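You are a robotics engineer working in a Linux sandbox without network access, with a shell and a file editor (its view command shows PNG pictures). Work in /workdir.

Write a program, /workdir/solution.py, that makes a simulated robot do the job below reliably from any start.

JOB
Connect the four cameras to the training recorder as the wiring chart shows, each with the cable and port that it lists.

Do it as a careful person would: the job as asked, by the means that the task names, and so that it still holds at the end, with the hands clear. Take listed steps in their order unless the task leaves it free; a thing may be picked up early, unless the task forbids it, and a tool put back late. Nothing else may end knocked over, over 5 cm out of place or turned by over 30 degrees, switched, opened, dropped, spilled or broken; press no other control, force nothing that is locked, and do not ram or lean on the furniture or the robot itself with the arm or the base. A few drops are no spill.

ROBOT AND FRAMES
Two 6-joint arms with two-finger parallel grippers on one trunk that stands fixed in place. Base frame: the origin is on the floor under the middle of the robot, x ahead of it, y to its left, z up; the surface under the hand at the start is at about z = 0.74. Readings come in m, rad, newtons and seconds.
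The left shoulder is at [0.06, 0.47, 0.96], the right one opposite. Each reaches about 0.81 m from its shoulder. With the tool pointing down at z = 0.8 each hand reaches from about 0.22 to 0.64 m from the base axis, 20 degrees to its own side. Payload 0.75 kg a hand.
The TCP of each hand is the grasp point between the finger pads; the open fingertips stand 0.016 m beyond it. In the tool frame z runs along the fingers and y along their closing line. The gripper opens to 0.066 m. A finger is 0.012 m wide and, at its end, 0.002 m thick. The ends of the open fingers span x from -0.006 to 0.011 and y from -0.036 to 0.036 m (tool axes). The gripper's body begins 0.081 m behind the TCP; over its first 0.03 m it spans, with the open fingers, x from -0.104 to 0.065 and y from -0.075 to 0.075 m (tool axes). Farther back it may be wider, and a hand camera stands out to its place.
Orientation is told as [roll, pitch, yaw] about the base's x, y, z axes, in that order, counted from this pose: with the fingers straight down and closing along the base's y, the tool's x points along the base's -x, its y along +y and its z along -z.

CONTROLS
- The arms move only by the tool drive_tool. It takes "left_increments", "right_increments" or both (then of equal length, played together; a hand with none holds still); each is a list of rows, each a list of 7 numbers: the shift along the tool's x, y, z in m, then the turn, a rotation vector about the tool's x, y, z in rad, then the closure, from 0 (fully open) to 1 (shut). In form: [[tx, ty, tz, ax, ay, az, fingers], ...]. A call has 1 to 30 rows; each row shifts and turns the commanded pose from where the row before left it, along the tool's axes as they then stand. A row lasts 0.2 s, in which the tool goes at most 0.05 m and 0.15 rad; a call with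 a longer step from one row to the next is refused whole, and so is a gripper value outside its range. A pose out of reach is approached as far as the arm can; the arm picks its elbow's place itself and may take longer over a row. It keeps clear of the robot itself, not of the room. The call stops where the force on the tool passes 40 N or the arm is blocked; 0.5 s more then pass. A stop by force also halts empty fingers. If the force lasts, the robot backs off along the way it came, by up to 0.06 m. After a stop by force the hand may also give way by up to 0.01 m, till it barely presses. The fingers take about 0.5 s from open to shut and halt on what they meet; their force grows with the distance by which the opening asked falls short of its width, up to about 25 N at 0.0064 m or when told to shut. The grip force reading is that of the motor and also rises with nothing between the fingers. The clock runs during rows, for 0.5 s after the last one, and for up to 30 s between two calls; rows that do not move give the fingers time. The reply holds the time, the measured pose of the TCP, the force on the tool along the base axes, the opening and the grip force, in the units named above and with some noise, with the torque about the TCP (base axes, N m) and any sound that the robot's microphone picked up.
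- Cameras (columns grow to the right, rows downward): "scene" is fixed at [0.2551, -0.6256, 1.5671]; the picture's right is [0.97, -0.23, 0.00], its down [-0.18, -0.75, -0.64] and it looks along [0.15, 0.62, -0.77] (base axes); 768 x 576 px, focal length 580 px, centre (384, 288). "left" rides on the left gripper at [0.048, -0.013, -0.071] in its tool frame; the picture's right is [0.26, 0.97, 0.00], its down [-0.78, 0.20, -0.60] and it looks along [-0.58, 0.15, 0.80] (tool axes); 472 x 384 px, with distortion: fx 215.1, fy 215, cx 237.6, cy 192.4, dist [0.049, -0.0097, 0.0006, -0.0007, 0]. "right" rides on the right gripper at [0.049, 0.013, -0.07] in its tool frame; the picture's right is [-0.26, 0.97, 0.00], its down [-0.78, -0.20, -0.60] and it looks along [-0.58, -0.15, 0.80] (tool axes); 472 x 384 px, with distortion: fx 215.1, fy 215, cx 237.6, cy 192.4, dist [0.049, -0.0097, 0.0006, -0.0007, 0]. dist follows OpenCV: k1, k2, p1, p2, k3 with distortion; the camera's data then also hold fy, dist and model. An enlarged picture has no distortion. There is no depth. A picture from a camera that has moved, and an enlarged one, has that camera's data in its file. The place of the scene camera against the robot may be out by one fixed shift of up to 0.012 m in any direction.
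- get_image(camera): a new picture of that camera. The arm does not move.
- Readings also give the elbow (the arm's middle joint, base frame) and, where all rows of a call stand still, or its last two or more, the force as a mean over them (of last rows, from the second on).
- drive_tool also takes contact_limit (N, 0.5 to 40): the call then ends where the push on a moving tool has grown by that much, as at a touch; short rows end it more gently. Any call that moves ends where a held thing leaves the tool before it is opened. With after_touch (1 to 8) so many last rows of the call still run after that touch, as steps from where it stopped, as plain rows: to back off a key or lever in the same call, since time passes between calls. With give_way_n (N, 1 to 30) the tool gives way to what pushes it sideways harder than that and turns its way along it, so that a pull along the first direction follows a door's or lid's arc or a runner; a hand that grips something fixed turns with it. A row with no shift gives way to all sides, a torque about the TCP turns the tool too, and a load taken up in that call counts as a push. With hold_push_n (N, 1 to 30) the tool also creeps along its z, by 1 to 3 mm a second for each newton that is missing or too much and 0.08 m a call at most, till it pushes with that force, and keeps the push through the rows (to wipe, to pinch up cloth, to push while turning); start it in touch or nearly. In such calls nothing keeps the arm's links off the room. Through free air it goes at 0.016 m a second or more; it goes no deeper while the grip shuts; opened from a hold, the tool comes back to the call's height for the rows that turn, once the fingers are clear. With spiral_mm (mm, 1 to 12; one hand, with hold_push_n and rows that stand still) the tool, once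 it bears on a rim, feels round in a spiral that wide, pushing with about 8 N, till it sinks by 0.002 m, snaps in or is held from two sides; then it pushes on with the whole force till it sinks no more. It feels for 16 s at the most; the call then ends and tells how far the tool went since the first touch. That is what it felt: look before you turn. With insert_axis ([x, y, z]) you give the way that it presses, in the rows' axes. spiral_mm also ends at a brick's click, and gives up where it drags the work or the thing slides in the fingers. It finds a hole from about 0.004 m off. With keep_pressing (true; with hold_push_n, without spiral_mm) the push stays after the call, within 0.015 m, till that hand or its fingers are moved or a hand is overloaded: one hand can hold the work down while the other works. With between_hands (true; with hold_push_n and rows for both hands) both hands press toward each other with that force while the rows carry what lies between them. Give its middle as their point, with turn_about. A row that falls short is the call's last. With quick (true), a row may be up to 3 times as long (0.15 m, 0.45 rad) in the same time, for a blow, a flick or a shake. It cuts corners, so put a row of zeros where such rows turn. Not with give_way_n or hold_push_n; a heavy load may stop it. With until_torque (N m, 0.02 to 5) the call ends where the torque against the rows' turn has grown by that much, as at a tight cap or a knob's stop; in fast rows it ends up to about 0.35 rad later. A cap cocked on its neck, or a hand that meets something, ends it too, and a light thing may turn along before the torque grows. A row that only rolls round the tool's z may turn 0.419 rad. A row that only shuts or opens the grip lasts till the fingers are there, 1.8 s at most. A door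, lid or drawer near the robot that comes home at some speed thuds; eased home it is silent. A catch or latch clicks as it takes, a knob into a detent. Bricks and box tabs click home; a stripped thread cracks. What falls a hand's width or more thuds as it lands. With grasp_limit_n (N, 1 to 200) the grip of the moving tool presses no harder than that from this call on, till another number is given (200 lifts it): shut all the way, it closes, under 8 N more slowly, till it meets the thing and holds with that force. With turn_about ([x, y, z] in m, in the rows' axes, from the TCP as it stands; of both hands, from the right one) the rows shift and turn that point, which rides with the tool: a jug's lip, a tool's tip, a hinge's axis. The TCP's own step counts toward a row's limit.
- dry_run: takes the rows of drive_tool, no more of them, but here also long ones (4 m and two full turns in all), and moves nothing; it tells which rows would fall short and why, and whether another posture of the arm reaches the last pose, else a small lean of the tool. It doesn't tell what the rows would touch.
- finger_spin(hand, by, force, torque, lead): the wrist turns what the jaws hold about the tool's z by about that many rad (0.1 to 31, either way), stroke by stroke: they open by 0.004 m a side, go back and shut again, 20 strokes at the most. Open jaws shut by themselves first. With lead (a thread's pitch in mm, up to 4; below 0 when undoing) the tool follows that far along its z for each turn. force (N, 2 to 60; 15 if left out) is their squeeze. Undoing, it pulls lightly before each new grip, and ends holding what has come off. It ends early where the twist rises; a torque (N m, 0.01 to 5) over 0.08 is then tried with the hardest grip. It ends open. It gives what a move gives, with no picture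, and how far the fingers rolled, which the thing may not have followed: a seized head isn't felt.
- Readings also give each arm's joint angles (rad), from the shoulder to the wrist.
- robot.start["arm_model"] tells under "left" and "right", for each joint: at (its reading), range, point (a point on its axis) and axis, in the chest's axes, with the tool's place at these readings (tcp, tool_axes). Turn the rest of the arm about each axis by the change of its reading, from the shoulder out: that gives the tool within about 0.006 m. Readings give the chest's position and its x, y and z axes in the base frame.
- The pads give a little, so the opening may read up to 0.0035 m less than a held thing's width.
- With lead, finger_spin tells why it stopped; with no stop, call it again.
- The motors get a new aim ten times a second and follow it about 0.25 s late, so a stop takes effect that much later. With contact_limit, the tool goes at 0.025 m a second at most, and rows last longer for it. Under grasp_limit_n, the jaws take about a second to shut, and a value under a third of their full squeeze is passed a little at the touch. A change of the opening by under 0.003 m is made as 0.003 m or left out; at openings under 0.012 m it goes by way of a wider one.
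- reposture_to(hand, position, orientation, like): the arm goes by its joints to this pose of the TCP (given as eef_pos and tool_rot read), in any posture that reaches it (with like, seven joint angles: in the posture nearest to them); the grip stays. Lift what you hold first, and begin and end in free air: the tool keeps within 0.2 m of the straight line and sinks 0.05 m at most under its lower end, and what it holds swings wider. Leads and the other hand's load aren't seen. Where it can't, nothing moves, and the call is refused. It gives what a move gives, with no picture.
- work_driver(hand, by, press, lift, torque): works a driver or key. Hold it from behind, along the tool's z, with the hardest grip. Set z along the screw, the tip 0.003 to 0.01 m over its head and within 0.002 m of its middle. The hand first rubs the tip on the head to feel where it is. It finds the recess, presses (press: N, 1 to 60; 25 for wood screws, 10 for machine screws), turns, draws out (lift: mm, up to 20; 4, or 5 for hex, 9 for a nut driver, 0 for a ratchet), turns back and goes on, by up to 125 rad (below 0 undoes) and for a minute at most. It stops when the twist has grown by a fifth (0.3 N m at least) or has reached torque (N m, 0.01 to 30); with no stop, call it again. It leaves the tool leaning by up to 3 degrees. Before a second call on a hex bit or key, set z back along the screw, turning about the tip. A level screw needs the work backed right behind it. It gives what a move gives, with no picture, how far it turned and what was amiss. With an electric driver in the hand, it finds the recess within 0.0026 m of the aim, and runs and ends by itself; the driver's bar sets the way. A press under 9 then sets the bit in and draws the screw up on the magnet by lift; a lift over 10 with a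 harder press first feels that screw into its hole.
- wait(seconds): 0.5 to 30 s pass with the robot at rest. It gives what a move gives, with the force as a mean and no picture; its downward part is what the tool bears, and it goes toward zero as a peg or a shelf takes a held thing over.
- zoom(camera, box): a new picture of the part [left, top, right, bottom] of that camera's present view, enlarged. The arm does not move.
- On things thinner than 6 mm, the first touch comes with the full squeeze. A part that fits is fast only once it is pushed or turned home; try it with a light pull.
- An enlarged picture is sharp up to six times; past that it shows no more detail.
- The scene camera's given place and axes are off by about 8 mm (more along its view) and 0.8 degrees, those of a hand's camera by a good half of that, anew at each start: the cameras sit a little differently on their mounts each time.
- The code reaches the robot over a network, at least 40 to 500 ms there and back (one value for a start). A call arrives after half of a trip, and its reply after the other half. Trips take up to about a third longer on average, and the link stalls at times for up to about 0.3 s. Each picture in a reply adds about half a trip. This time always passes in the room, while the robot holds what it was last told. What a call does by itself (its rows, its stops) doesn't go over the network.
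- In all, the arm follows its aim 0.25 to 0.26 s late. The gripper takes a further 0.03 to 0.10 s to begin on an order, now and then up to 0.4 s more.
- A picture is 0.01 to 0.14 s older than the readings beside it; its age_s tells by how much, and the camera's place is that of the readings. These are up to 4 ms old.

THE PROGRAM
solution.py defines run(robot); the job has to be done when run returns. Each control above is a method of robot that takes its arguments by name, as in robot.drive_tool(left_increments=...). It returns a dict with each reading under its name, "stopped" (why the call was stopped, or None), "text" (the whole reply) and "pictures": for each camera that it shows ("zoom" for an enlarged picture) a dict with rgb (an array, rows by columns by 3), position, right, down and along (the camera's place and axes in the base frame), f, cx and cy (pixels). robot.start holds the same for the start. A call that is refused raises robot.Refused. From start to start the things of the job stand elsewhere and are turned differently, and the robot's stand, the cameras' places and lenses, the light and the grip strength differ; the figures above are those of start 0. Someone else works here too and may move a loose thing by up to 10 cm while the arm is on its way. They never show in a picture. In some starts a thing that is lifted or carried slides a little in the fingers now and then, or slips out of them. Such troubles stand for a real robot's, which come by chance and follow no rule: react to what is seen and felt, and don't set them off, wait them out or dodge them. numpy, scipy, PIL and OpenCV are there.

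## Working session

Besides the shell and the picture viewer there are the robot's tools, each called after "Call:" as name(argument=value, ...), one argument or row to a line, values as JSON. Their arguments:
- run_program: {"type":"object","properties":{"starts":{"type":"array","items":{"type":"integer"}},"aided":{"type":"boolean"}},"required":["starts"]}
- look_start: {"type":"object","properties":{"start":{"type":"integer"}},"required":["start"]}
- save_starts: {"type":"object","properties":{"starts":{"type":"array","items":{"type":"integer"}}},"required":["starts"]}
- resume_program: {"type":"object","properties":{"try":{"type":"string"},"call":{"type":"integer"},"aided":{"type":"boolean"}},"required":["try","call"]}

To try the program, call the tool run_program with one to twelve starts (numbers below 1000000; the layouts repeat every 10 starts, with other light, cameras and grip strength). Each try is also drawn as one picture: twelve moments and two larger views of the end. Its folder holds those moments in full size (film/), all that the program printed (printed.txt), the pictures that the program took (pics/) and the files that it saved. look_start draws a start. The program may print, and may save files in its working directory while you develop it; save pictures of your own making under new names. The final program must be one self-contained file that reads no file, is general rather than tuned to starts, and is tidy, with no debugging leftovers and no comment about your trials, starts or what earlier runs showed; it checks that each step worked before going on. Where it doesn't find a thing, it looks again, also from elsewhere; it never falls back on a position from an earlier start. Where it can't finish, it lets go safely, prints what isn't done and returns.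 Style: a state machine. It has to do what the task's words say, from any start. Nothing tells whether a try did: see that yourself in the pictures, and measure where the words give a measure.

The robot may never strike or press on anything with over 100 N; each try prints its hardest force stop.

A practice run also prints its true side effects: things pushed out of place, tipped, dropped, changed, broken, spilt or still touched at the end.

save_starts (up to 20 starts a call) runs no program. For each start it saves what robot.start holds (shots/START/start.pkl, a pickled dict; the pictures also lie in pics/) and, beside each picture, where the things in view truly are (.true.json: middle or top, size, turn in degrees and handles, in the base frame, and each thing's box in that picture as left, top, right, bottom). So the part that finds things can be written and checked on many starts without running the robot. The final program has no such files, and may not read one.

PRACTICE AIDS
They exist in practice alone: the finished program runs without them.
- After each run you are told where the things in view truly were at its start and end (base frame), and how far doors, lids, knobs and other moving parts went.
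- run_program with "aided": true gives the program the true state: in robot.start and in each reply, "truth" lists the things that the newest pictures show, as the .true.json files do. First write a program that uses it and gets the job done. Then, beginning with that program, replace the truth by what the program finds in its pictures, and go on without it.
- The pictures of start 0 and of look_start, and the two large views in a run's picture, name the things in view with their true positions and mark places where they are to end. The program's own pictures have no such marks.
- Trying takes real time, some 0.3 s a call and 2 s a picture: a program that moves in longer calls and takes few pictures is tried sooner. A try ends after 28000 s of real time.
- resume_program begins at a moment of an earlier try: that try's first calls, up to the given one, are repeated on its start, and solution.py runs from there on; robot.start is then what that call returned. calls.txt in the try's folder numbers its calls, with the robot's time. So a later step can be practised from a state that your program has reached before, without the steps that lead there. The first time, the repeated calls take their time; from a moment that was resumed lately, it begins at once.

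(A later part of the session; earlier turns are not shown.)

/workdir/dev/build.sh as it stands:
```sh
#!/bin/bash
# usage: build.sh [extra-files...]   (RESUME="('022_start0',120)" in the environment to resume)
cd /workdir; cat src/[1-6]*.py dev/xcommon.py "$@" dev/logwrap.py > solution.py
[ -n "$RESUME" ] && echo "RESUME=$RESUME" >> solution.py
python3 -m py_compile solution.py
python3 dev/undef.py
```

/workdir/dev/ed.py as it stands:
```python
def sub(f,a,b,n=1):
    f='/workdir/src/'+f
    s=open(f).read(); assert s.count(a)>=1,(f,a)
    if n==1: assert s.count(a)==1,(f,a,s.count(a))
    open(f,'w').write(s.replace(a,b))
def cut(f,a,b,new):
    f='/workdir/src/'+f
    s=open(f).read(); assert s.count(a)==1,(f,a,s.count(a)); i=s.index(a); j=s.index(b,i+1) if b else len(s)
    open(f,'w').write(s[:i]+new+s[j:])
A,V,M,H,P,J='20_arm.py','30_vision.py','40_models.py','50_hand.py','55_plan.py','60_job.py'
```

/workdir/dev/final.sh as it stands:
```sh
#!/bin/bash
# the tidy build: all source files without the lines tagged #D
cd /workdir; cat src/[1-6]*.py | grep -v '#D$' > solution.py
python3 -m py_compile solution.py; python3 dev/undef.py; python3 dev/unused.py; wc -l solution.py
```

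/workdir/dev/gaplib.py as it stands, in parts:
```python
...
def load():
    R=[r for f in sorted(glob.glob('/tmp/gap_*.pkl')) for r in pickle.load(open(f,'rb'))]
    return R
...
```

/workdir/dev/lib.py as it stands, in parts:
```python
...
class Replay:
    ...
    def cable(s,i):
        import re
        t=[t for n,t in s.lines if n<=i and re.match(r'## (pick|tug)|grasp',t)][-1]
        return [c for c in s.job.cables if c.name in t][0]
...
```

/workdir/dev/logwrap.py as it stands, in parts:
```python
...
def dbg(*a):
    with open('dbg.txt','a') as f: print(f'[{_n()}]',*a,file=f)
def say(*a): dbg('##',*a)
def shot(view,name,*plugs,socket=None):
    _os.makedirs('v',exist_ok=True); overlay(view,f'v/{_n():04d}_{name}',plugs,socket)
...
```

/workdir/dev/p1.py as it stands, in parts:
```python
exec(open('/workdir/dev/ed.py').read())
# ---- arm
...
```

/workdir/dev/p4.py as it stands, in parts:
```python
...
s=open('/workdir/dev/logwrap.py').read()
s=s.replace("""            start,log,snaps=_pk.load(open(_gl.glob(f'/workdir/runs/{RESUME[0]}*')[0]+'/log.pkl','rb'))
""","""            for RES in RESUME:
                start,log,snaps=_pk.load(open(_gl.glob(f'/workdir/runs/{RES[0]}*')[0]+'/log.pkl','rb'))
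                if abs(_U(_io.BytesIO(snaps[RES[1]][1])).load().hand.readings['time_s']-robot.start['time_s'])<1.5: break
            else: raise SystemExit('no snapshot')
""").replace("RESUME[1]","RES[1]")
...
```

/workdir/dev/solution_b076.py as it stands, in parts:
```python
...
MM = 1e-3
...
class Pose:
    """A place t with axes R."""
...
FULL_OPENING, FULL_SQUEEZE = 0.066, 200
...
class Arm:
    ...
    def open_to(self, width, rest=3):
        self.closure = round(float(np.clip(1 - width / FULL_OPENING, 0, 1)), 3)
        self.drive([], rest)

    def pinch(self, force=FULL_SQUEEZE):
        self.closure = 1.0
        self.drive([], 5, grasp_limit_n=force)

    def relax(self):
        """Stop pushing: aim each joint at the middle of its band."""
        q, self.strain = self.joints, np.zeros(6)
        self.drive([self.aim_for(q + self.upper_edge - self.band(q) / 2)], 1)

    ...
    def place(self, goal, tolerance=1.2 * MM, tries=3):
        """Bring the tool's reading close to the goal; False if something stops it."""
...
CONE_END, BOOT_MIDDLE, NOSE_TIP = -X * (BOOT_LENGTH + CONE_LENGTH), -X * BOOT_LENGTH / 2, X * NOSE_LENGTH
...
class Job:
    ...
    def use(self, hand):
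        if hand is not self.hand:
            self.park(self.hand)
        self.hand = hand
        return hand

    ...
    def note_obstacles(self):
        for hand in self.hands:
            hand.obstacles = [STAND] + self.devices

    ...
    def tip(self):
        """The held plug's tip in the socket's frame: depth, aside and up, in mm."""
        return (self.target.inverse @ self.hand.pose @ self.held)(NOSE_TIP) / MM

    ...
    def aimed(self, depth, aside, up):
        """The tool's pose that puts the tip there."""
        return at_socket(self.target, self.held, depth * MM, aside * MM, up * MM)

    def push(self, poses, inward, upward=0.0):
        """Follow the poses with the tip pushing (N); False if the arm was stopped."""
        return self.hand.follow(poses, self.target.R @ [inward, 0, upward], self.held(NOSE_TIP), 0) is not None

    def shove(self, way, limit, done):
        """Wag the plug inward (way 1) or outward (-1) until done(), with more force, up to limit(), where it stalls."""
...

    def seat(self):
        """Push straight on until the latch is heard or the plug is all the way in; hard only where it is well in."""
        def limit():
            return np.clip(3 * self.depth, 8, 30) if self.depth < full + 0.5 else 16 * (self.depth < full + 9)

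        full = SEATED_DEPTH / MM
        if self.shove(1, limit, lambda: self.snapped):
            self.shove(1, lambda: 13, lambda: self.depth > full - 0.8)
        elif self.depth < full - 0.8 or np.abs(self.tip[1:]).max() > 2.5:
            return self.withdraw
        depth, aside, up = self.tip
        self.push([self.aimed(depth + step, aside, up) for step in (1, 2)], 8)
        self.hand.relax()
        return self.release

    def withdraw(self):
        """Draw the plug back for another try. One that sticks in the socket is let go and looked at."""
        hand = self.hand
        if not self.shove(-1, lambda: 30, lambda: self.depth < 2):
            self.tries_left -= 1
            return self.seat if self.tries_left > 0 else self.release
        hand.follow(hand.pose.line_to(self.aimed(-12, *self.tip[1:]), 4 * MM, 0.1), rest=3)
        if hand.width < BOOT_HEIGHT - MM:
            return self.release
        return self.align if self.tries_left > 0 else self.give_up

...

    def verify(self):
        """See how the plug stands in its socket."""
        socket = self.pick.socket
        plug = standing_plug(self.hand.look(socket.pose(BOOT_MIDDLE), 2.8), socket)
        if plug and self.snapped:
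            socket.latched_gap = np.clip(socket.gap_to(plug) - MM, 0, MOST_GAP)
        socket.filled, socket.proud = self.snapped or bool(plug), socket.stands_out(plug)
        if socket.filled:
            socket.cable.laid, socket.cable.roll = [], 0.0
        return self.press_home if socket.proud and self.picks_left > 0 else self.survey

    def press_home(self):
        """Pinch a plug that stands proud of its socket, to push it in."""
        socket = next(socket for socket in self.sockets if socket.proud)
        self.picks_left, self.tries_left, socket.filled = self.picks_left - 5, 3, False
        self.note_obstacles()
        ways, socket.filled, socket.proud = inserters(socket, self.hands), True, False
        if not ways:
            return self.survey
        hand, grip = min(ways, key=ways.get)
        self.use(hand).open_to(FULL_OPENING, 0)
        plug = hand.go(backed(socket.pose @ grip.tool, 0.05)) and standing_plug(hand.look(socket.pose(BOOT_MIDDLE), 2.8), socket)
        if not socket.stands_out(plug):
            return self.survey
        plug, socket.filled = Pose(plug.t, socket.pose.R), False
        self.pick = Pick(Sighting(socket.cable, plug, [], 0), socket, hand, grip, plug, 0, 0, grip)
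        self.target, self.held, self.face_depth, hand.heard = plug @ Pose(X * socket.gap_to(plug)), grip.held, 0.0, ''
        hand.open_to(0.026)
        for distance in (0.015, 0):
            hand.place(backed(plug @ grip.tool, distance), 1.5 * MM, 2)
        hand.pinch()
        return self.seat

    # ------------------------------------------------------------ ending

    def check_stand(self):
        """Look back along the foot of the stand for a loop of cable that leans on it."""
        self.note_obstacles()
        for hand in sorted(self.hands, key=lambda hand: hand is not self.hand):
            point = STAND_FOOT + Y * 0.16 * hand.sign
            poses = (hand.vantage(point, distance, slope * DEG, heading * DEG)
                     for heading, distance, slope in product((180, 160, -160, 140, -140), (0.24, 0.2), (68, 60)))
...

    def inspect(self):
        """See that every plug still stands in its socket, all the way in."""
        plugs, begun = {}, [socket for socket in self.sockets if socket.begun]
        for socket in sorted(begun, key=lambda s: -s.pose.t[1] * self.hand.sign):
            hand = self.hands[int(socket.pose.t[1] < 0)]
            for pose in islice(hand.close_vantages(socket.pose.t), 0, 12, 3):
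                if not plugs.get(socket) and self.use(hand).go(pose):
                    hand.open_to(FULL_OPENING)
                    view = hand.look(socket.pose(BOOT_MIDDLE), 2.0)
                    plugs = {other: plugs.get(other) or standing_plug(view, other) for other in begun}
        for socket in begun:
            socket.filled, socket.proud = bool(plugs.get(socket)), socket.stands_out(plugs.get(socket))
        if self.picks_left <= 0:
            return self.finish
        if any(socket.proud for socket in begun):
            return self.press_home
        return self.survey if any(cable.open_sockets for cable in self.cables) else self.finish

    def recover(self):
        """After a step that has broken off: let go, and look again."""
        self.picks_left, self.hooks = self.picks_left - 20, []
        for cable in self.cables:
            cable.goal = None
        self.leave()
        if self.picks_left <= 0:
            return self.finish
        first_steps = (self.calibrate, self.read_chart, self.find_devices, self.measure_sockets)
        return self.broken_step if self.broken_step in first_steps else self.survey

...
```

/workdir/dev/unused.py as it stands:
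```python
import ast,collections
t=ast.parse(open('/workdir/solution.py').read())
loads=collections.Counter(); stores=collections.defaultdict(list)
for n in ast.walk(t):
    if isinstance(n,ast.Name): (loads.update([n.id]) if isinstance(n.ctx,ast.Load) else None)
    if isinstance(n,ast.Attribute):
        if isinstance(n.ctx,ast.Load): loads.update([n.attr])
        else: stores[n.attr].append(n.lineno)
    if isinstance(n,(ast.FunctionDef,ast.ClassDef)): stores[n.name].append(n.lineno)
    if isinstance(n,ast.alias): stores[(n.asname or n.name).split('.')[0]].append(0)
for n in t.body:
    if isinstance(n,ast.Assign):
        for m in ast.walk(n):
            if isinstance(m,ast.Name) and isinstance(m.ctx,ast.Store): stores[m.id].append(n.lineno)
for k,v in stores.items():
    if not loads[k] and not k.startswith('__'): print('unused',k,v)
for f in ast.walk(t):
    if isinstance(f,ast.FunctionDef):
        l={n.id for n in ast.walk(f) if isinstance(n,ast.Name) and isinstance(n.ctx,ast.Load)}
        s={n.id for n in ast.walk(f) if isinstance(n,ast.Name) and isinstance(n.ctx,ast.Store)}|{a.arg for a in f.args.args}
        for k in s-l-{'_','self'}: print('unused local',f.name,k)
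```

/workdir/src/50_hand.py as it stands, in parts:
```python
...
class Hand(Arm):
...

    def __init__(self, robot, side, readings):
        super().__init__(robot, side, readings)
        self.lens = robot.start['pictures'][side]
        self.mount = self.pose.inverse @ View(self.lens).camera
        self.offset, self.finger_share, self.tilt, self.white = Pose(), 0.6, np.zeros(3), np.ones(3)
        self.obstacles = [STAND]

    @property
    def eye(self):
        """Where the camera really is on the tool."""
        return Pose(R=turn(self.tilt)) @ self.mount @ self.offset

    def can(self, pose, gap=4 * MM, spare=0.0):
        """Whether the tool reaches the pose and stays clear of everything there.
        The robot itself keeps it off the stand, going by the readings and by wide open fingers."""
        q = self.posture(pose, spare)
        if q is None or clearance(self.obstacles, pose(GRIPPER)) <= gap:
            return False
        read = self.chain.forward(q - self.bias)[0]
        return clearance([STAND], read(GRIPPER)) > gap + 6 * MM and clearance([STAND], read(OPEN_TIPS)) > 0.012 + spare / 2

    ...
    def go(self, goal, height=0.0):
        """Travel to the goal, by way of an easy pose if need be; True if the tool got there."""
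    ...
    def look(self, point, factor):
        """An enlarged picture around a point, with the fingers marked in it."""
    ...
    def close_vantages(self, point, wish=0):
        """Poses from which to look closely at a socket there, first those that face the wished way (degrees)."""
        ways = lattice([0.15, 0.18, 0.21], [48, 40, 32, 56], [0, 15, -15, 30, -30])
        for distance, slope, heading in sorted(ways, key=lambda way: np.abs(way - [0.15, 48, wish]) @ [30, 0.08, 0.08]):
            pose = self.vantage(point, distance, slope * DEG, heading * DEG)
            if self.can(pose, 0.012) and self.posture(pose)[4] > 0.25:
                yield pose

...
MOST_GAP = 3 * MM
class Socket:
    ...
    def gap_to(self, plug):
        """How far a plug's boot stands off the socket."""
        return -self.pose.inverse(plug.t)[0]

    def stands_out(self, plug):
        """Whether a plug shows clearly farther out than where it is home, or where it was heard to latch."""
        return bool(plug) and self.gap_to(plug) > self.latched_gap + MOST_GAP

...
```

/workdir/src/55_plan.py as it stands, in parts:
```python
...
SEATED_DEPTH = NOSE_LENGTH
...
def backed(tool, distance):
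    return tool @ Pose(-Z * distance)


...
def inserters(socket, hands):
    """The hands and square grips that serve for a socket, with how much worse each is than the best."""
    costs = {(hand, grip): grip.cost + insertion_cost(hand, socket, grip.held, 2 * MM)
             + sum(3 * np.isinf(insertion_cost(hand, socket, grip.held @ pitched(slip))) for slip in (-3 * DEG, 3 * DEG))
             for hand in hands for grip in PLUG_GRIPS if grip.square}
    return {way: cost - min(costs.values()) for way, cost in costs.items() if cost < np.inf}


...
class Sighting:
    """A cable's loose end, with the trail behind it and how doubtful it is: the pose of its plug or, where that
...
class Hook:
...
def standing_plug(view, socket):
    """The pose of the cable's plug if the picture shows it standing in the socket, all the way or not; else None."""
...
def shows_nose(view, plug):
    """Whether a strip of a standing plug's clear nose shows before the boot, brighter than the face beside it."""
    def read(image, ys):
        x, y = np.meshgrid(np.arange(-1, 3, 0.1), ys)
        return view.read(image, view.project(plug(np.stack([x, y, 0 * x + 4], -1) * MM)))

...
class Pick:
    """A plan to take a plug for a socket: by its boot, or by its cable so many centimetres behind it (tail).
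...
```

```bash
cd /workdir && cat > /tmp/e.py <<'E'
exec(open('/workdir/dev/ed.py').read())
cut(J,'    def seat(self):','    def withdraw(self):','''    def seat(self):
        """Push straight on until the latch is heard or the plug is all the way in; hard only where it is well in."""
        def limit():
            return np.clip(3 * self.depth, 8, 30) if self.depth < full + 0.5 else 16 * (self.depth < full + 9)

        full = SEATED_DEPTH / MM
        if self.shove(1, limit, lambda: self.snapped) or self.all_in and np.abs(self.tip[1:]).max() < 2.5:
            return self.press
        return self.withdraw

    def press(self):
        """Press a latched plug to the end of its socket."""
        self.shove(1, lambda: 17, lambda: self.all_in)
        depth, aside, up = self.tip
        self.push([self.aimed(depth + step, aside, up) for step in (1, 2)], 8)
        dbg('pressed', np.round(self.tip, 1))  #D
        self.hand.relax()
        return self.release

''')
sub(J,'''    @property
    def snapped(self):''','''    @property
    def all_in(self):
        return self.depth > SEATED_DEPTH / MM - 0.8

    @property
    def snapped(self):''')
cut(J,'    def verify(self):','    # ------------------------------------------------------------ ending','''    def verify(self):
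        """See how the plug stands in its socket."""
        socket = self.pick.socket
        plug = standing_plug(self.hand.look(socket.pose(BOOT_MIDDLE), 2.8), socket)
        if not plug: say('not seen')  #D
        if plug and self.snapped:
            socket.latched_gap = np.clip(socket.gap_to(plug) - MM, 0, MOST_GAP)
        socket.filled, socket.proud = socket.filled or self.snapped or bool(plug), socket.stands_out(plug)
        if socket.filled:
            socket.cable.laid, socket.cable.roll = [], 0.0
        return self.retake if socket.proud and self.picks_left > 0 else self.survey

    def retake(self):
        """Pinch a plug that is proud or slack, to push it home."""
        socket = next(socket for socket in self.sockets if socket.proud or socket.slack)
        say('proud' if socket.proud else 'slack', socket.name)  #D
        slack, socket.proud, socket.slack, socket.filled = socket.slack, False, False, False
        self.picks_left, self.tries_left, socket.presses_left = self.picks_left - 5, 3, socket.presses_left - 1
        self.note_obstacles()
        ways, socket.filled = inserters(socket, self.hands), True
        if not ways:
            return self.survey
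        hand, grip = min(ways, key=ways.get)
        self.use(hand).open_to(FULL_OPENING, 0)
        plug = hand.go(backed(socket.pose @ grip.tool, 0.05)) and standing_plug(hand.look(socket.pose(BOOT_MIDDLE), 2.8), socket)
        proud = socket.stands_out(plug)
        if not (proud or plug and slack):
            return self.survey
        plug, socket.filled = Pose(plug.t, socket.pose.R), not proud
        self.pick = Pick(Sighting(socket.cable, plug, [], 0), socket, hand, grip, plug, 0, 0, grip)
        self.target = plug @ Pose(X * max(socket.gap_to(plug), MOST_GAP))
        self.held, self.face_depth, hand.heard = grip.held, 0.0, ''
        hand.open_to(0.026)
        for distance in (0.015, 0):
            hand.place(backed(plug @ grip.tool, distance), 1.5 * MM, 2)
        hand.pinch()
        return self.seat if proud else self.press

''')
cut(J,'    def inspect(self):','    def recover(self):','''    def inspect(self):
        """See that every plug still stands in its socket, all the way in."""
        begun = [socket for socket in self.sockets if socket.begun]
        for socket in begun:
            socket.filled = socket.proud = socket.slack = False
        for socket in sorted(begun, key=lambda s: -s.pose.t[1] * self.hand.sign):
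            hand = self.hands[int(socket.pose.t[1] < 0)]
            for pose in islice(hand.close_vantages(socket.pose.t), 0, 12, 3):
                if not socket.filled and self.use(hand).go(pose):
                    hand.open_to(FULL_OPENING)
                    view = hand.look(socket.pose(BOOT_MIDDLE), 2.0)
                    shot(view, 'inspect', socket.pose)  #D
                    for other in begun:
                        plug = None if other.filled else standing_plug(view, other)
                        if plug:
                            other.filled, other.proud = True, other.stands_out(plug)
                            other.slack = other.presses_left > 0 and shows_nose(view, plug)
                            dbg('nose', other.name, shows_nose(view, plug))  #D
            if not socket.filled: say('unplugged', socket.name)  #D
        if self.picks_left <= 0:
            return self.finish
        if any(socket.proud or socket.slack for socket in begun):
            return self.retake
        return self.survey if any(cable.open_sockets for cable in self.cables) else self.finish

''')
E
python3 /tmp/e.py && dev/final.sh && grep -n "press_home\|\.filled" src/*.py | grep -v "60_job" | cut -c1-190; grep -n "def seats\|def open_sockets" -A3 src/50_hand.py | cut -c1-170
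```

```text
2258 solution.py
src/50_hand.py:123:        self.begun = self.filled = self.proud = self.slack = False
src/50_hand.py:138:        plug = [(pose, [-0.045, -0.007, -0.007], [0, 0.007, 0.006])] * self.filled
src/50_hand.py:160:        return [socket for socket in self.sockets if socket.measured and not socket.filled]
src/50_hand.py:169:        return [socket.pose for socket in self.sockets if socket.filled]
159:    def open_sockets(self):
160-        return [socket for socket in self.sockets if socket.measured and not socket.filled]
161-
162-    @property
--
168:    def seats(self):
169-        return [socket.pose for socket in self.sockets if socket.filled]
170-
171-    def pixels(self, view):
```

```bash
cd /workdir && cat > /tmp/e.py <<'E'
exec(open('/workdir/dev/ed.py').read())
cut(J,'    def inspect(self):','    def recover(self):','''    def inspect(self):
        """See that every plug still stands in its socket, all the way in."""
        seen, begun = {}, [socket for socket in self.sockets if socket.begun]
        for socket in sorted(begun, key=lambda s: -s.pose.t[1] * self.hand.sign):
            hand = self.hands[int(socket.pose.t[1] < 0)]
            for pose in islice(hand.close_vantages(socket.pose.t), 0, 12, 3):
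                if socket not in seen and self.use(hand).go(pose):
                    hand.open_to(FULL_OPENING)
                    view = hand.look(socket.pose(BOOT_MIDDLE), 2.0)
                    shot(view, 'inspect', socket.pose)  #D
                    plugs = {other: standing_plug(view, other) for other in begun if other not in seen}
                    seen.update({other: (view, plug) for other, plug in plugs.items() if plug})
        for socket in begun:
            view, plug = seen.get(socket, (None, None))
            socket.filled, socket.proud = bool(plug), socket.stands_out(plug)
            socket.slack = socket.filled and socket.presses_left > 0 and shows_nose(view, plug)
            if not socket.filled: say('unplugged', socket.name)  #D
        if self.picks_left <= 0:
            return self.finish
        if self.not_home:
            return self.retake
        return self.survey if any(cable.open_sockets for cable in self.cables) else self.finish

''')
sub(J,'return self.retake if socket.proud and self.picks_left > 0 else self.survey','return self.retake if self.not_home and self.picks_left > 0 else self.survey')
sub(J,'socket = next(socket for socket in self.sockets if socket.proud or socket.slack)','socket = self.not_home[0]')
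sub(J,'''    @property
    def bench_middle(self):''','''    @property
    def not_home(self):
        return [socket for socket in self.sockets if socket.proud or socket.slack]

    @property
    def bench_middle(self):''')
E
python3 /tmp/e.py && dev/final.sh
cat > dev/x_press.py <<'E'
TIME_CAP=3000
_shows_nose=shows_nose
_forced=[8]
def shows_nose(view,plug):
    real=_shows_nose(view,plug); dbg('nose',bool(real),np.round(plug.t,3))
    _forced[0]-=1
    return real or _forced[0]>=0
def resumed(job):
    for s in job.sockets: s.slack,s.presses_left,s.latched_gap=False,2,0.0
    return job.inspect
E
grep -n "\-\- inspect" runs/072_start413/dbg.txt; RESUME="[('072_start413',$(grep '\-\- inspect' runs/072_start413/dbg.txt | tail -1 | sed 's/^\[\([0-9]*\)\].*/\1/'))]" dev/build.sh dev/x_press.py; tail -1 solution.py; cat dev/res.py | head -20; grep '\-\- inspect' runs/072_start413/dbg.txt; sed -n 600,625p runs/072_start413/calls.txt | tr '\n' ';'
```

```text
2261 solution.py
599:[647] -- inspect t 962 cpu 77
RESUME=[('072_start413',647)]
def resumed(job):
    job.picks_left=max(job.picks_left,40)
    global TIME_CAP
    TIME_CAP=job.hand.readings['time_s']+MORE
    return job.survey if any(c.open_sockets for c in job.cables) else job.inspect
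MORE=20
[647] -- inspect t 962 cpu 77
600 876.3 s drive_tool;601 877.7 s drive_tool;602 877.8 s zoom;603 879.2 s drive_tool;604 879.2 s zoom;605 881.0 s drive_tool;606 882.2 s drive_tool;607 883.1 s drive_tool;608 886.0 s drive_tool;609 887.8 s drive_tool;610 889.6 s drive_tool;611 891.4 s drive_tool;612 893.2 s drive_tool;613 895.0 s drive_tool;614 896.8 s drive_tool;615 897.8 s drive_tool;616 898.7 s drive_tool;617 899.7 s drive_tool;618 900.7 s drive_tool;619 902.1 s drive_tool;620 903.9 s drive_tool;621 905.2 s drive_tool;622 905.3 s zoom;623 912.1 s drive_tool;624 914.7 s drive_tool;625 914.8 s zoom;grep: warning: stray \ before -
grep: warning: stray \ before -
grep: warning: stray \ before -
```

Call:
resume_program(
  try="072_start413",
  call=647,
)

```text
start 413: the program ran to its end; ended at 1463 s after 271 calls; force stops 5, the hardest at 40 N; side effects: none; picture: runs/077_start413/film.png
truly, at the start (base frame, m): red network cable middle [0.259, 0.229, 0.744]; red plug middle [0.221, 0.047, 0.745], turned 176.0 degrees; red plug middle [0.269, 0.046, 0.745], turned 177.0 degrees; green network cable middle [0.324, -0.207, 0.744]; green plug middle [0.359, -0.03, 0.745], turned -15.0 degrees; green plug middle [0.395, -0.035, 0.745], turned -19.0 degrees; orange network cable middle [0.335, 0.279, 0.744]; orange plug middle [0.394, 0.105, 0.745], turned -156.0 degrees; orange plug middle [0.437, 0.125, 0.745], turned -153.0 degrees; purple network cable middle [0.236, -0.256, 0.744]; purple plug middle [0.196, -0.071, 0.745], turned 8.0 degrees; purple plug middle [0.241, -0.078, 0.745], turned 7.0 degrees
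truly, at the end (base frame, m): red network cable middle [0.304, 0.186, 0.753]; red plug middle [0.456, -0.007, 0.772], turned -92.0 degrees; red plug middle [0.457, 0.38, 0.772], turned -89.0 degrees; green network cable middle [0.281, 0.171, 0.753]; green plug middle [0.457, 0.245, 0.772], turned -90.0 degrees; green plug middle [0.457, 0.064, 0.772], turned -91.0 degrees; orange network cable middle [0.282, -0.121, 0.752]; orange plug middle [0.457, -0.225, 0.772], turned -90.0 degrees; orange plug middle [0.457, -0.044, 0.772], turned -90.0 degrees; purple network cable middle [0.304, -0.167, 0.752]; purple plug middle [0.457, 0.028, 0.772], turned -90.0 degrees; purple plug middle [0.457, -0.36, 0.772], turned -90.0 degrees
```

```bash
cd /workdir; grep "## \|nose\|pressed\|shove\|stopped\|inspect" runs/077_start413/dbg.txt | cut -c1-140
```

```text
[647] -- inspect t 962 cpu 1
[667] nose False [ 0.472 -0.36   0.772]
[667] nose False [0.47  0.028 0.772]
[667] nose False [ 0.472 -0.225  0.772]
[667] nose False [ 0.47  -0.044  0.772]
[667] nose False [0.473 0.245 0.772]
[667] nose False [0.47  0.064 0.772]
[667] nose False [0.473 0.381 0.772]
[667] nose True [ 0.469 -0.008  0.772]
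[667] ## slack the purple cable's camera
[677] shove 5 [11.9 -0.  -0.9] [-0.2  0.2 -0.2] [-26.6, -6.7, 14.3]
[678] shove 9 [12.2  0.  -1.2] [-0.1  0.4 -0.2] [-32.3, -6.5, 14.1]
[679] shove 13 [12.5  0.  -1.7] [-0.1  0.4 -0.2] [-34.3, -5.8, 13.0]
[680]    [stopped] stopped in row 7 (right hand): the force on the tool passed its limit at 40 N (the readings are from after the stop); the
[680] shove 17 [13.   0.1 -1.2] [-0.4  0.2  0.2] [-2.3, 0.4, 5.7]
[682] pressed [13.   0.3 -1.1]
[683] ## home the purple cable's camera [12.9  0.2 -1.1] face 0.0
[687] ## slack the purple cable's recorder port
[697] shove 5 [11.8 -0.7  2.9] [0.2 0.1 0.3] [-13.7, 8.7, 6.8]
[698] shove 9 [12.  -0.7  2.8] [0.2 0.1 0.5] [-24.0, 16.3, 6.6]
[699]    [stopped] stopped in row 6 (left hand): the force on the tool passed its limit at 40 N (the readings are from after the stop); the 
[699] shove 13 [11.9 -0.5  2.9] [0.5 0.1 0.1] [-0.4, -0.2, 2.3]
[700] shove 17 [12.7 -0.8  3.2] [ 0.3 -0.3 -0.2] [-23.4, 3.7, 3.0]
[702] pressed [12.6 -0.8  3.2]
[703] ## home the purple cable's recorder port [12.3 -0.5  3.4] face 0.0
[707] ## slack the orange cable's camera
[715] shove 5 [10.9  0.3  0. ] [-0.3  0.   0.3] [-20.8, -7.8, 4.7]
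[716] shove 9 [11.1  0.3  0.1] [-0.4  0.   0.4] [-23.0, -5.4, 8.3]
[717] shove 13 [11.5  0.4  0.2] [-0.3 -0.1  0.4] [-24.8, -5.6, 8.0]
[718] shove 17 [11.9  0.5  0. ] [-0.4  0.   0.5] [-36.8, -11.2, 9.6]
[720] pressed [ 5.5  0.1 -0.5]
[721] ## home the orange cable's camera [-10.4   4.2  -6. ] face 0.0
[725] ## not seen
[725] ## slack the orange cable's recorder port
[735] ## tuck orange [232.9 -71.4 745.5] ypr [180.   0.   0.] (25, 0, 0)
[757] ## tuck orange [283.2 -62.  745.5] ypr [20.  0.  0.] (8, 0, 0)
[781] ## tuck orange [224.7 -63.1 745.5] ypr [180.   0.   0.] (25, 0, 0)
[803] ## tuck orange [233.2 -59.  745.5] ypr [176.   0.   0.] (25, 0, 0)
[822] -- inspect t 1306 cpu 7
[851] nose False [ 0.471 -0.36   0.772]
[851] nose False [0.47  0.028 0.773]
[851] ## unplugged the orange cable's camera
[851] nose False [ 0.47  -0.044  0.772]
[851] nose False [0.473 0.245 0.772]
[851] nose False [0.471 0.064 0.772]
[851] nose False [0.473 0.381 0.772]
[851] nose False [ 0.47  -0.007  0.772]
[857] ## pick the orange cable's camera right (32, 0, 0) direct32 [ 0.452 -0.228] -16 1.0
[879] shove 5 [ 6.7  0.1 -0.2] [-0.3 -0.   0.1] [-10.9, -7.0, 2.1]
[880] shove 6 [ 8.9  0.3 -0. ] [-0.2 -0.1  0.3] [-18.3, -7.5, 7.4]
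[881] shove 7 [10.5  0.2 -0.3] [-0.3  0.1  0.4] [-18.9, -6.4, 5.6]
[882] shove 11 [13.6  0.2 -0. ] [-0.2 -0.2  0.4] [-17.9, -6.4, 4.3]
[885] pressed [14.   0.3 -0.1]
[886] ## home the orange cable's camera [13.9  0.2  0.1] face 0.6
[896] -- inspect t 1423 cpu 10
[916] nose False [ 0.472 -0.361  0.772]
[916] nose False [0.47  0.028 0.772]
[916] nose False [ 0.472 -0.225  0.772]
[916] nose False [ 0.47  -0.044  0.772]
[916] nose False [0.473 0.245 0.772]
[916] nose False [0.47  0.064 0.772]
[916] nose False [0.473 0.381 0.772]
[916] nose False [ 0.469 -0.008  0.772]
```

```bash
cd /workdir && awk -F'[][]' '$2>=707 && $2<=736' runs/077_start413/dbg.txt | cut -c1-330; python3 - <<'E'
import pickle,numpy as np
class Refused(Exception): pass
import __main__; __main__.Refused=Refused
start,log,snaps=pickle.load(open('/workdir/runs/077_start413/log.pkl','rb'))
for k in range(714,723):
    n,_,kw,q=log[k-647-1]
    rows=np.array(kw.get('right_increments',[[0]*7]))
    print(k,n,len(rows),np.round(rows[:,:6].sum(0)*1e3,1),q['right_eef_pos'],q['right_ft_force'],q['right_width'],q['stopped'],q['right_joint angles'])
E
grep -n "fell_short" src/20_arm.py | cut -c1-170
```

```text
[707] shows the purple cable's recorder port 0.99 5575 90 1.0 [ 1.  -0.1 -0. ]
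[707] -- retake t 1060 cpu 3
[707] ## slack the orange cable's camera
[710] shows the orange cable's camera 1.0 7847 103 1.0 [ 0.3  0.1 -0.2]
[714] -- press t 1073 cpu 3
[715] shove 5 [10.9  0.3  0. ] [-0.3  0.   0.3] [-20.8, -7.8, 4.7]
[716] shove 9 [11.1  0.3  0.1] [-0.4  0.   0.4] [-23.0, -5.4, 8.3]
[717] shove 13 [11.5  0.4  0.2] [-0.3 -0.1  0.4] [-24.8, -5.6, 8.0]
[718] shove 17 [11.9  0.5  0. ] [-0.4  0.   0.5] [-36.8, -11.2, 9.6]
[720] pressed [ 5.5  0.1 -0.5]
[721]    [text] heard: pop
[721] -- release t 1083 cpu 3
[721] ## home the orange cable's camera [-10.4   4.2  -6. ] face 0.0
[724] -- verify t 1089 cpu 3
[725] shows the orange cable's camera 0.19 3785 14 0.23 [-1.6  0.1  0.1]
[725] ## not seen
[725] -- retake t 1089 cpu 3
[725] ## slack the orange cable's recorder port
[726] -- survey t 1091 cpu 3
[726] -- check_stand t 1091 cpu 3
[729] lean purple 0 
[729] lean orange 0 
[729] lean green 0 
[729] lean red 0 
[732] lean purple 0 
[732] lean orange 60 [ 0.165 -0.073  0.762]
[732] -- tuck t 1112 cpu 4
[735] ## tuck orange [232.9 -71.4 745.5] ypr [180.   0.   0.] (25, 0, 0)
714 drive_tool 5 [0. 0. 0. 0. 0. 0.] [0.454, -0.2286, 0.785] [-10.2, -6.7, 6.9] 0.013 None [0.668, 0.511, 0.0, 1.908, -0.634, 0.476, 1.227]
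715 drive_tool 7 [ -7.8  -1.5   0.   -1.9 -10.9   0.7] [0.4542, -0.2284, 0.7849] [-20.8, -7.8, 4.7] 0.0129 None [0.668, 0.513, 0.0, 1.908, -0.637, 0.476, 1.218]
716 drive_tool 6 [-5.1  0.  -0.9 -3.6 -9.8  1.7] [0.4544, -0.2284, 0.785] [-23.0, -5.4, 8.3] 0.0129 None [0.668, 0.513, 0.0, 1.906, -0.635, 0.476, 1.215]
717 drive_tool 6 [-5.1 -0.4 -1.  -3.6 -9.8  1.5] [0.4548, -0.2283, 0.785] [-24.8, -5.6, 8.0] 0.0129 None [0.668, 0.515, 0.0, 1.906, -0.639, 0.476, 1.22]
718 drive_tool 6 [-5.3 -0.4 -0.9 -3.3 -9.8  1.6] [0.4552, -0.2282, 0.7849] [-36.8, -11.2, 9.6] 0.013 None [0.667, 0.515, 0.0, 1.904, -0.637, 0.476, 1.213]
719 drive_tool 2 [ 21.    3.1  -1.6  10.1  34.1 -21.6] [0.4508, -0.2284, 0.7854] [16.8, 2.4, 2.6] 0.013 None [0.674, 0.508, 0.0, 1.916, -0.637, 0.482, 1.218]
720 drive_tool 2 [ -5.8  -2.2   1.3  -2.6 -12.2  14. ] [0.4489, -0.2286, 0.7846] [7.5, 1.7, 4.6] 0.0129 None [0.675, 0.506, 0.0, 1.922, -0.641, 0.478, 1.222]
721 drive_tool 2 [ 11.7   1.6  -3.7   6.4  17.3 -16.8] [0.4334, -0.2248, 0.7798] [1.9, 1.3, -0.5] 0.013 None [0.702, 0.501, 0.0, 1.948, -0.623, 0.48, 1.225]
722 drive_tool 3 [0. 0. 0. 0. 0. 0.] [0.4323, -0.2244, 0.7795] [2.6, 1.5, 0.8] 0.024 None [0.705, 0.501, 0.0, 1.948, -0.625, 0.483, 1.232]
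148:            fell_short = any(words in reply['text'] for words in ('out of reach', 'now the measured'))
149:            self.upper_edge = USUAL_EDGE if fell_short else self.upper_edge
150:            if reply['stopped'] or fell_short or self.aim.distance(self.read_pose)[0] > 0.06:
```

```bash
cd /workdir && python3 - <<'E'
import pickle,numpy as np
class Refused(Exception): pass
import __main__; __main__.Refused=Refused
start,log,snaps=pickle.load(open('/workdir/runs/077_start413/log.pkl','rb'))
print([k for k in log[718-648][3]])
for k in (679,680,681,698,699,700,717,718,719,720):
    q=log[k-648][3]
    print(k,{a:b for a,b in q.items() if not a.startswith(('left','right','chest','pictures'))})
E
sed -n 19p dev/logwrap.py | cut -c150-500; sed -n 134,166p src/20_arm.py
```

```text
['stopped', 'time_s', 'left_eef_pos', 'left_tool_rot', 'left_ft_force', 'left_moment', 'left_width', 'left_grip_force', 'left_joint angles', 'left_elbow', 'right_eef_pos', 'right_tool_rot', 'right_ft_force', 'right_moment', 'right_width', 'right_grip_force', 'right_joint angles', 'right_elbow', "right joints allow a turn about the tool's z of", 'chest position', 'chest axes', 'stops so far', 'pictures']
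679 {'stopped': None, 'time_s': 1018.2, 'stops so far': '3, the hardest at 40 N'}
680 {'stopped': 'stopped in row 7 (right hand): the force on the tool passed its limit at 40 N (the readings are from after the stop); the commanded pose is now the measured one', 'time_s': 1020.2, 'stops so far': '4, the hardest at 40 N', 'stopped in row 7 (right hand)': 'the force on the tool passed its limit at 40 N (the readings are from after the stop); the commanded pose is now the measured one'}
681 {'stopped': None, 'time_s': 1021.2, 'stops so far': '4, the hardest at 40 N'}
698 {'stopped': None, 'time_s': 1047.7, 'stops so far': '4, the hardest at 40 N'}
699 {'stopped': 'stopped in row 6 (left hand): the force on the tool passed its limit at 40 N (the readings are from after the stop); the commanded pose is now the measured one', 'time_s': 1049.5, 'stops so far': '5, the hardest at 40 N', 'stopped in row 6 (left hand)': 'the force on the tool passed its limit at 40 N (the readings are from after the stop); the commanded pose is now the measured one'}
700 {'stopped': None, 'time_s': 1051.7, 'stops so far': '5, the hardest at 40 N'}
717 {'stopped': None, 'time_s': 1078.2, 'stops so far': '5, the hardest at 40 N'}
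718 {'stopped': None, 'time_s': 1080.0, 'stops so far': '5, the hardest at 40 N'}
719 {'stopped': None, 'time_s': 1081.5, 'stops so far': '5, the hardest at 40 N'}
720 {'stopped': None, 'time_s': 1082.5, 'stops so far': '5, the hardest at 40 N'}

    def drive(self, aims, rest=0, **options):
        """Pass through the aims, then rest for some rows; True if nothing stopped the arm."""
        aims = [pose for a, b in zip([self.aim] + aims, aims) for pose in a.line_to(b, 0.045, 0.14)]
        aims += (aims[-1:] or [self.aim]) * rest
        for first in range(0, len(aims), 30):
            rows, last = [], self.aim
            for aim in aims[first:first + 30]:
                step = np.round(last.step_to(aim), 4)
                rows.append([*map(float, step), self.closure])
                last = last.nudged(step)
            reply = self.robot.drive_tool(**{self.side + '_increments': rows}, **options)
            self.aim = last
            self.readings.update(reply)
            self.heard += reply.get('heard') or ''
            fell_short = any(words in reply['text'] for words in ('out of reach', 'now the measured'))
            self.upper_edge = USUAL_EDGE if fell_short else self.upper_edge
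            if reply['stopped'] or fell_short or self.aim.distance(self.read_pose)[0] > 0.06:
                self.aim, self.strain = self.read_pose, np.zeros(6)
                return False
        return True

    def open_to(self, width, rest=3):
        self.closure = round(float(np.clip(1 - width / FULL_OPENING, 0, 1)), 3)
        self.drive([], rest)

    def pinch(self, force=FULL_SQUEEZE):
        self.closure = 1.0
        self.drive([], 5, grasp_limit_n=force)

    def relax(self):
        """Stop pushing: aim each joint at the middle of its band."""
        q, self.strain = self.joints, np.zeros(6)
        self.drive([self.aim_for(q + self.upper_edge - self.band(q) / 2)], 1)
```

```bash
cd /workdir && grep -c "heard: pop" runs/0[67]*/dbg.txt | grep -v ":0" | tr '\n' ' '; cat > dev/silent.py <<'E'
import pickle,numpy as np,sys,glob
class Refused(Exception): pass
import __main__; __main__.Refused=Refused
tot=0
for f in sorted(glob.glob('/workdir/runs/06[5-8]*/log.pkl')+glob.glob('/workdir/runs/07[257]*/log.pkl')):
    try: start,log,snaps=pickle.load(open(f,'rb'))
    except Exception as e: continue
    tot+=1
    for k in range(len(log)-2):
        n,_,kw,q=log[k]
        if n!='drive_tool' or q['stopped']: continue
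        side='left' if 'left_increments' in kw else 'right'
        F=np.linalg.norm(q[side+'_ft_force'])
        if F>36.5 and log[k+1][0]=='drive_tool':
            n2,_,kw2,q2=log[k+1]; rows=np.array(kw2.get(side+'_increments',[[0]*7]))
            extra=q2['time_s']-q['time_s']-0.2*len(rows)-0.5
            base=q['time_s']-log[k-1][3]['time_s']-0.2*len(kw[side+'_increments'])-0.5
            print(f[14:26],k+1,side,round(F,1),'next',round(np.linalg.norm(q2[side+'_ft_force']),1),'stop' if q2['stopped'] else '    ','extra',round(extra-base,1),'step x',round(-rows[:,0].sum()*1e3,1))
print(tot)
E
python3 dev/silent.py > /tmp/silent.txt; tail -1 /tmp/silent.txt; wc -l /tmp/silent.txt; grep -c stop /tmp/silent.txt; grep -v stop /tmp/silent.txt | sort -k4 -n | head -70
```

```text
runs/060_start203/dbg.txt:2 runs/060_start209/dbg.txt:1 runs/068_start333/dbg.txt:1 runs/077_start413/dbg.txt:1 62
51 /tmp/silent.txt
8
62
072_start423 514 left 36.5 next 8.5      extra -0.1 step x -20.2
067_start329 578 left 36.6 next 13.0      extra 0.0 step x -25.0
067_start339 562 right 36.6 next 36.6      extra -0.1 step x 7.1
067_start339 563 right 36.6 next 12.6      extra 0.1 step x -22.9
067_start343 496 left 36.7 next 24.4      extra -0.1 step x -11.2
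066_start306 363 right 36.9 next 2.3      extra 0.0 step x -11.4
068_start305 330 right 36.9 next 25.5      extra -0.0 step x 8.1
068_start363 416 left 36.9 next 33.0      extra 0.0 step x 8.9
068_start373 213 left 36.9 next 5.8      extra -0.1 step x -19.6
065_start259 729 left 37.0 next 30.2      extra 0.2 step x -0.0
068_start333 619 left 37.0 next 12.1      extra 0.3 step x -11.2
072_start417 532 left 37.0 next 28.3      extra 0.0 step x 7.5
065_start253 487 left 37.1 next 17.0      extra -0.0 step x -30.6
065_start264 684 left 37.2 next 24.4      extra 0.0 step x -22.8
072_start418 105 right 37.2 next 8.5      extra 0.1 step x -21.6
072_start419 522 right 37.3 next 33.5      extra 0.0 step x 7.7
065_start243 596 left 37.4 next 35.9      extra 0.1 step x 5.7
065_start249 657 left 37.4 next 5.8      extra 0.0 step x -13.5
067_start305 458 left 37.5 next 21.3      extra -0.2 step x 6.3
072_start441 616 left 37.5 next 3.5      extra -0.1 step x -9.2
065_start243 600 left 37.6 next 1.6      extra -0.0 step x -6.1
066_start302 457 right 37.6 next 11.2      extra 0.2 step x -7.5
072_start453 455 left 37.6 next 36.3      extra 0.1 step x 8.2
068_start373 211 left 37.9 next 38.4      extra -0.0 step x 5.4
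065_start241 833 left 38.0 next 18.7      extra 0.0 step x -31.8
068_start349 529 left 38.0 next 5.0      extra -0.0 step x -9.2
065_start269 472 right 38.1 next 12.8      extra 0.1 step x -14.7
067_start343 440 left 38.1 next 1.6      extra 0.2 step x -14.0
068_start363 784 left 38.1 next 33.2      extra 0.0 step x 7.5
068_start341 561 right 38.4 next 12.0      extra 0.0 step x -8.7
068_start373 212 left 38.4 next 36.9      extra 0.1 step x 5.6
072_start423 391 left 38.4 next 6.2      extra -0.1 step x -17.2
066_start308 426 left 38.8 next 5.5      extra 0.7 step x -0.0
068_start373 556 left 38.8 next 14.6      extra 0.1 step x -12.4
067_start315 537 left 39.0 next 30.1      extra 0.1 step x -17.1
067_start315 370 left 39.3 next 29.8      extra 0.1 step x 6.6
067_start315 411 right 39.4 next 35.8      extra -0.0 step x 7.1
067_start315 536 left 39.4 next 39.0      extra 0.0 step x 7.3
065_start279 528 left 39.5 next 27.3      extra 0.0 step x 7.7
068_start371 1444 right 39.6 next 17.4      extra -0.0 step x -0.0
077_start413 71 right 39.6 next 17.2      extra 0.5 step x -21.0
068_start333 617 left 40.1 next 16.4      extra 0.0 step x -13.8
```

```bash
cd /workdir && ls && grep -n "def press" -A48 src/60_job.py | head -120
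```

```text
__pycache__
dev
pics
runs
shots
solution.py
src
start0
650:    def press(self):
651-        """Press a latched plug to the end of its socket."""
652-        self.shove(1, lambda: 17, lambda: self.all_in)
653-        depth, aside, up = self.tip
654-        self.push([self.aimed(depth + step, aside, up) for step in (1, 2)], 8)
655-        dbg('pressed', np.round(self.tip, 1))  #D
656-        self.hand.relax()
657-        return self.release
658-
659-    def withdraw(self):
660-        """Draw the plug back for another try. One that sticks in the socket is let go and looked at."""
661-        hand = self.hand
662-        say('not home', np.round(self.tip, 1))  #D
663-        shot(hand.look(self.target.t, 4), 'stuck', hand.pose @ self.held, socket=self.target)  #D
664-        if not self.shove(-1, lambda: 30, lambda: self.depth < 2):
665-            self.tries_left -= 1
666-            return self.seat if self.tries_left > 0 else self.release
667-        hand.follow(hand.pose.line_to(self.aimed(-12, *self.tip[1:]), 4 * MM, 0.1), rest=3)
668-        if hand.width < BOOT_HEIGHT - MM:
669-            return self.release
670-        return self.align if self.tries_left > 0 else self.give_up
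671-
672-    def release(self):
673-        hand = self.hand
674-        say('home', self.pick.socket.name, np.round(self.tip, 1), 'face', round(self.face_depth, 1))  #D
675-        hand.open_to(0.024)
676-        hand.follow(hand.pose.line_to(backed(hand.pose, 0.03), 0.01, 0.1) + [backed(hand.pose, 0.05), backed(hand.pose, 0.07)])
677-        hand.open_to(FULL_OPENING)
678-        return self.verify
679-
680-    def verify(self):
681-        """See how the plug stands in its socket."""
682-        socket = self.pick.socket
683-        plug = standing_plug(self.hand.look(socket.pose(BOOT_MIDDLE), 2.8), socket)
684-        if not plug: say('not seen')  #D
685-        if plug and self.snapped:
686-            socket.latched_gap = np.clip(socket.gap_to(plug) - MM, 0, MOST_GAP)
687-        socket.filled, socket.proud = socket.filled or self.snapped or bool(plug), socket.stands_out(plug)
688-        if socket.filled:
689-            socket.cable.laid, socket.cable.roll = [], 0.0
690-        return self.retake if self.not_home and self.picks_left > 0 else self.survey
691-
692-    def retake(self):
693-        """Pinch a plug that is proud or slack, to push it home."""
694-        socket = self.not_home[0]
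695-        say('proud' if socket.proud else 'slack', socket.name)  #D
696-        slack, socket.proud, socket.slack, socket.filled = socket.slack, False, False, False
697-        self.picks_left, self.tries_left, socket.presses_left = self.picks_left - 5, 3, socket.presses_left - 1
698-        self.note_obstacles()
```

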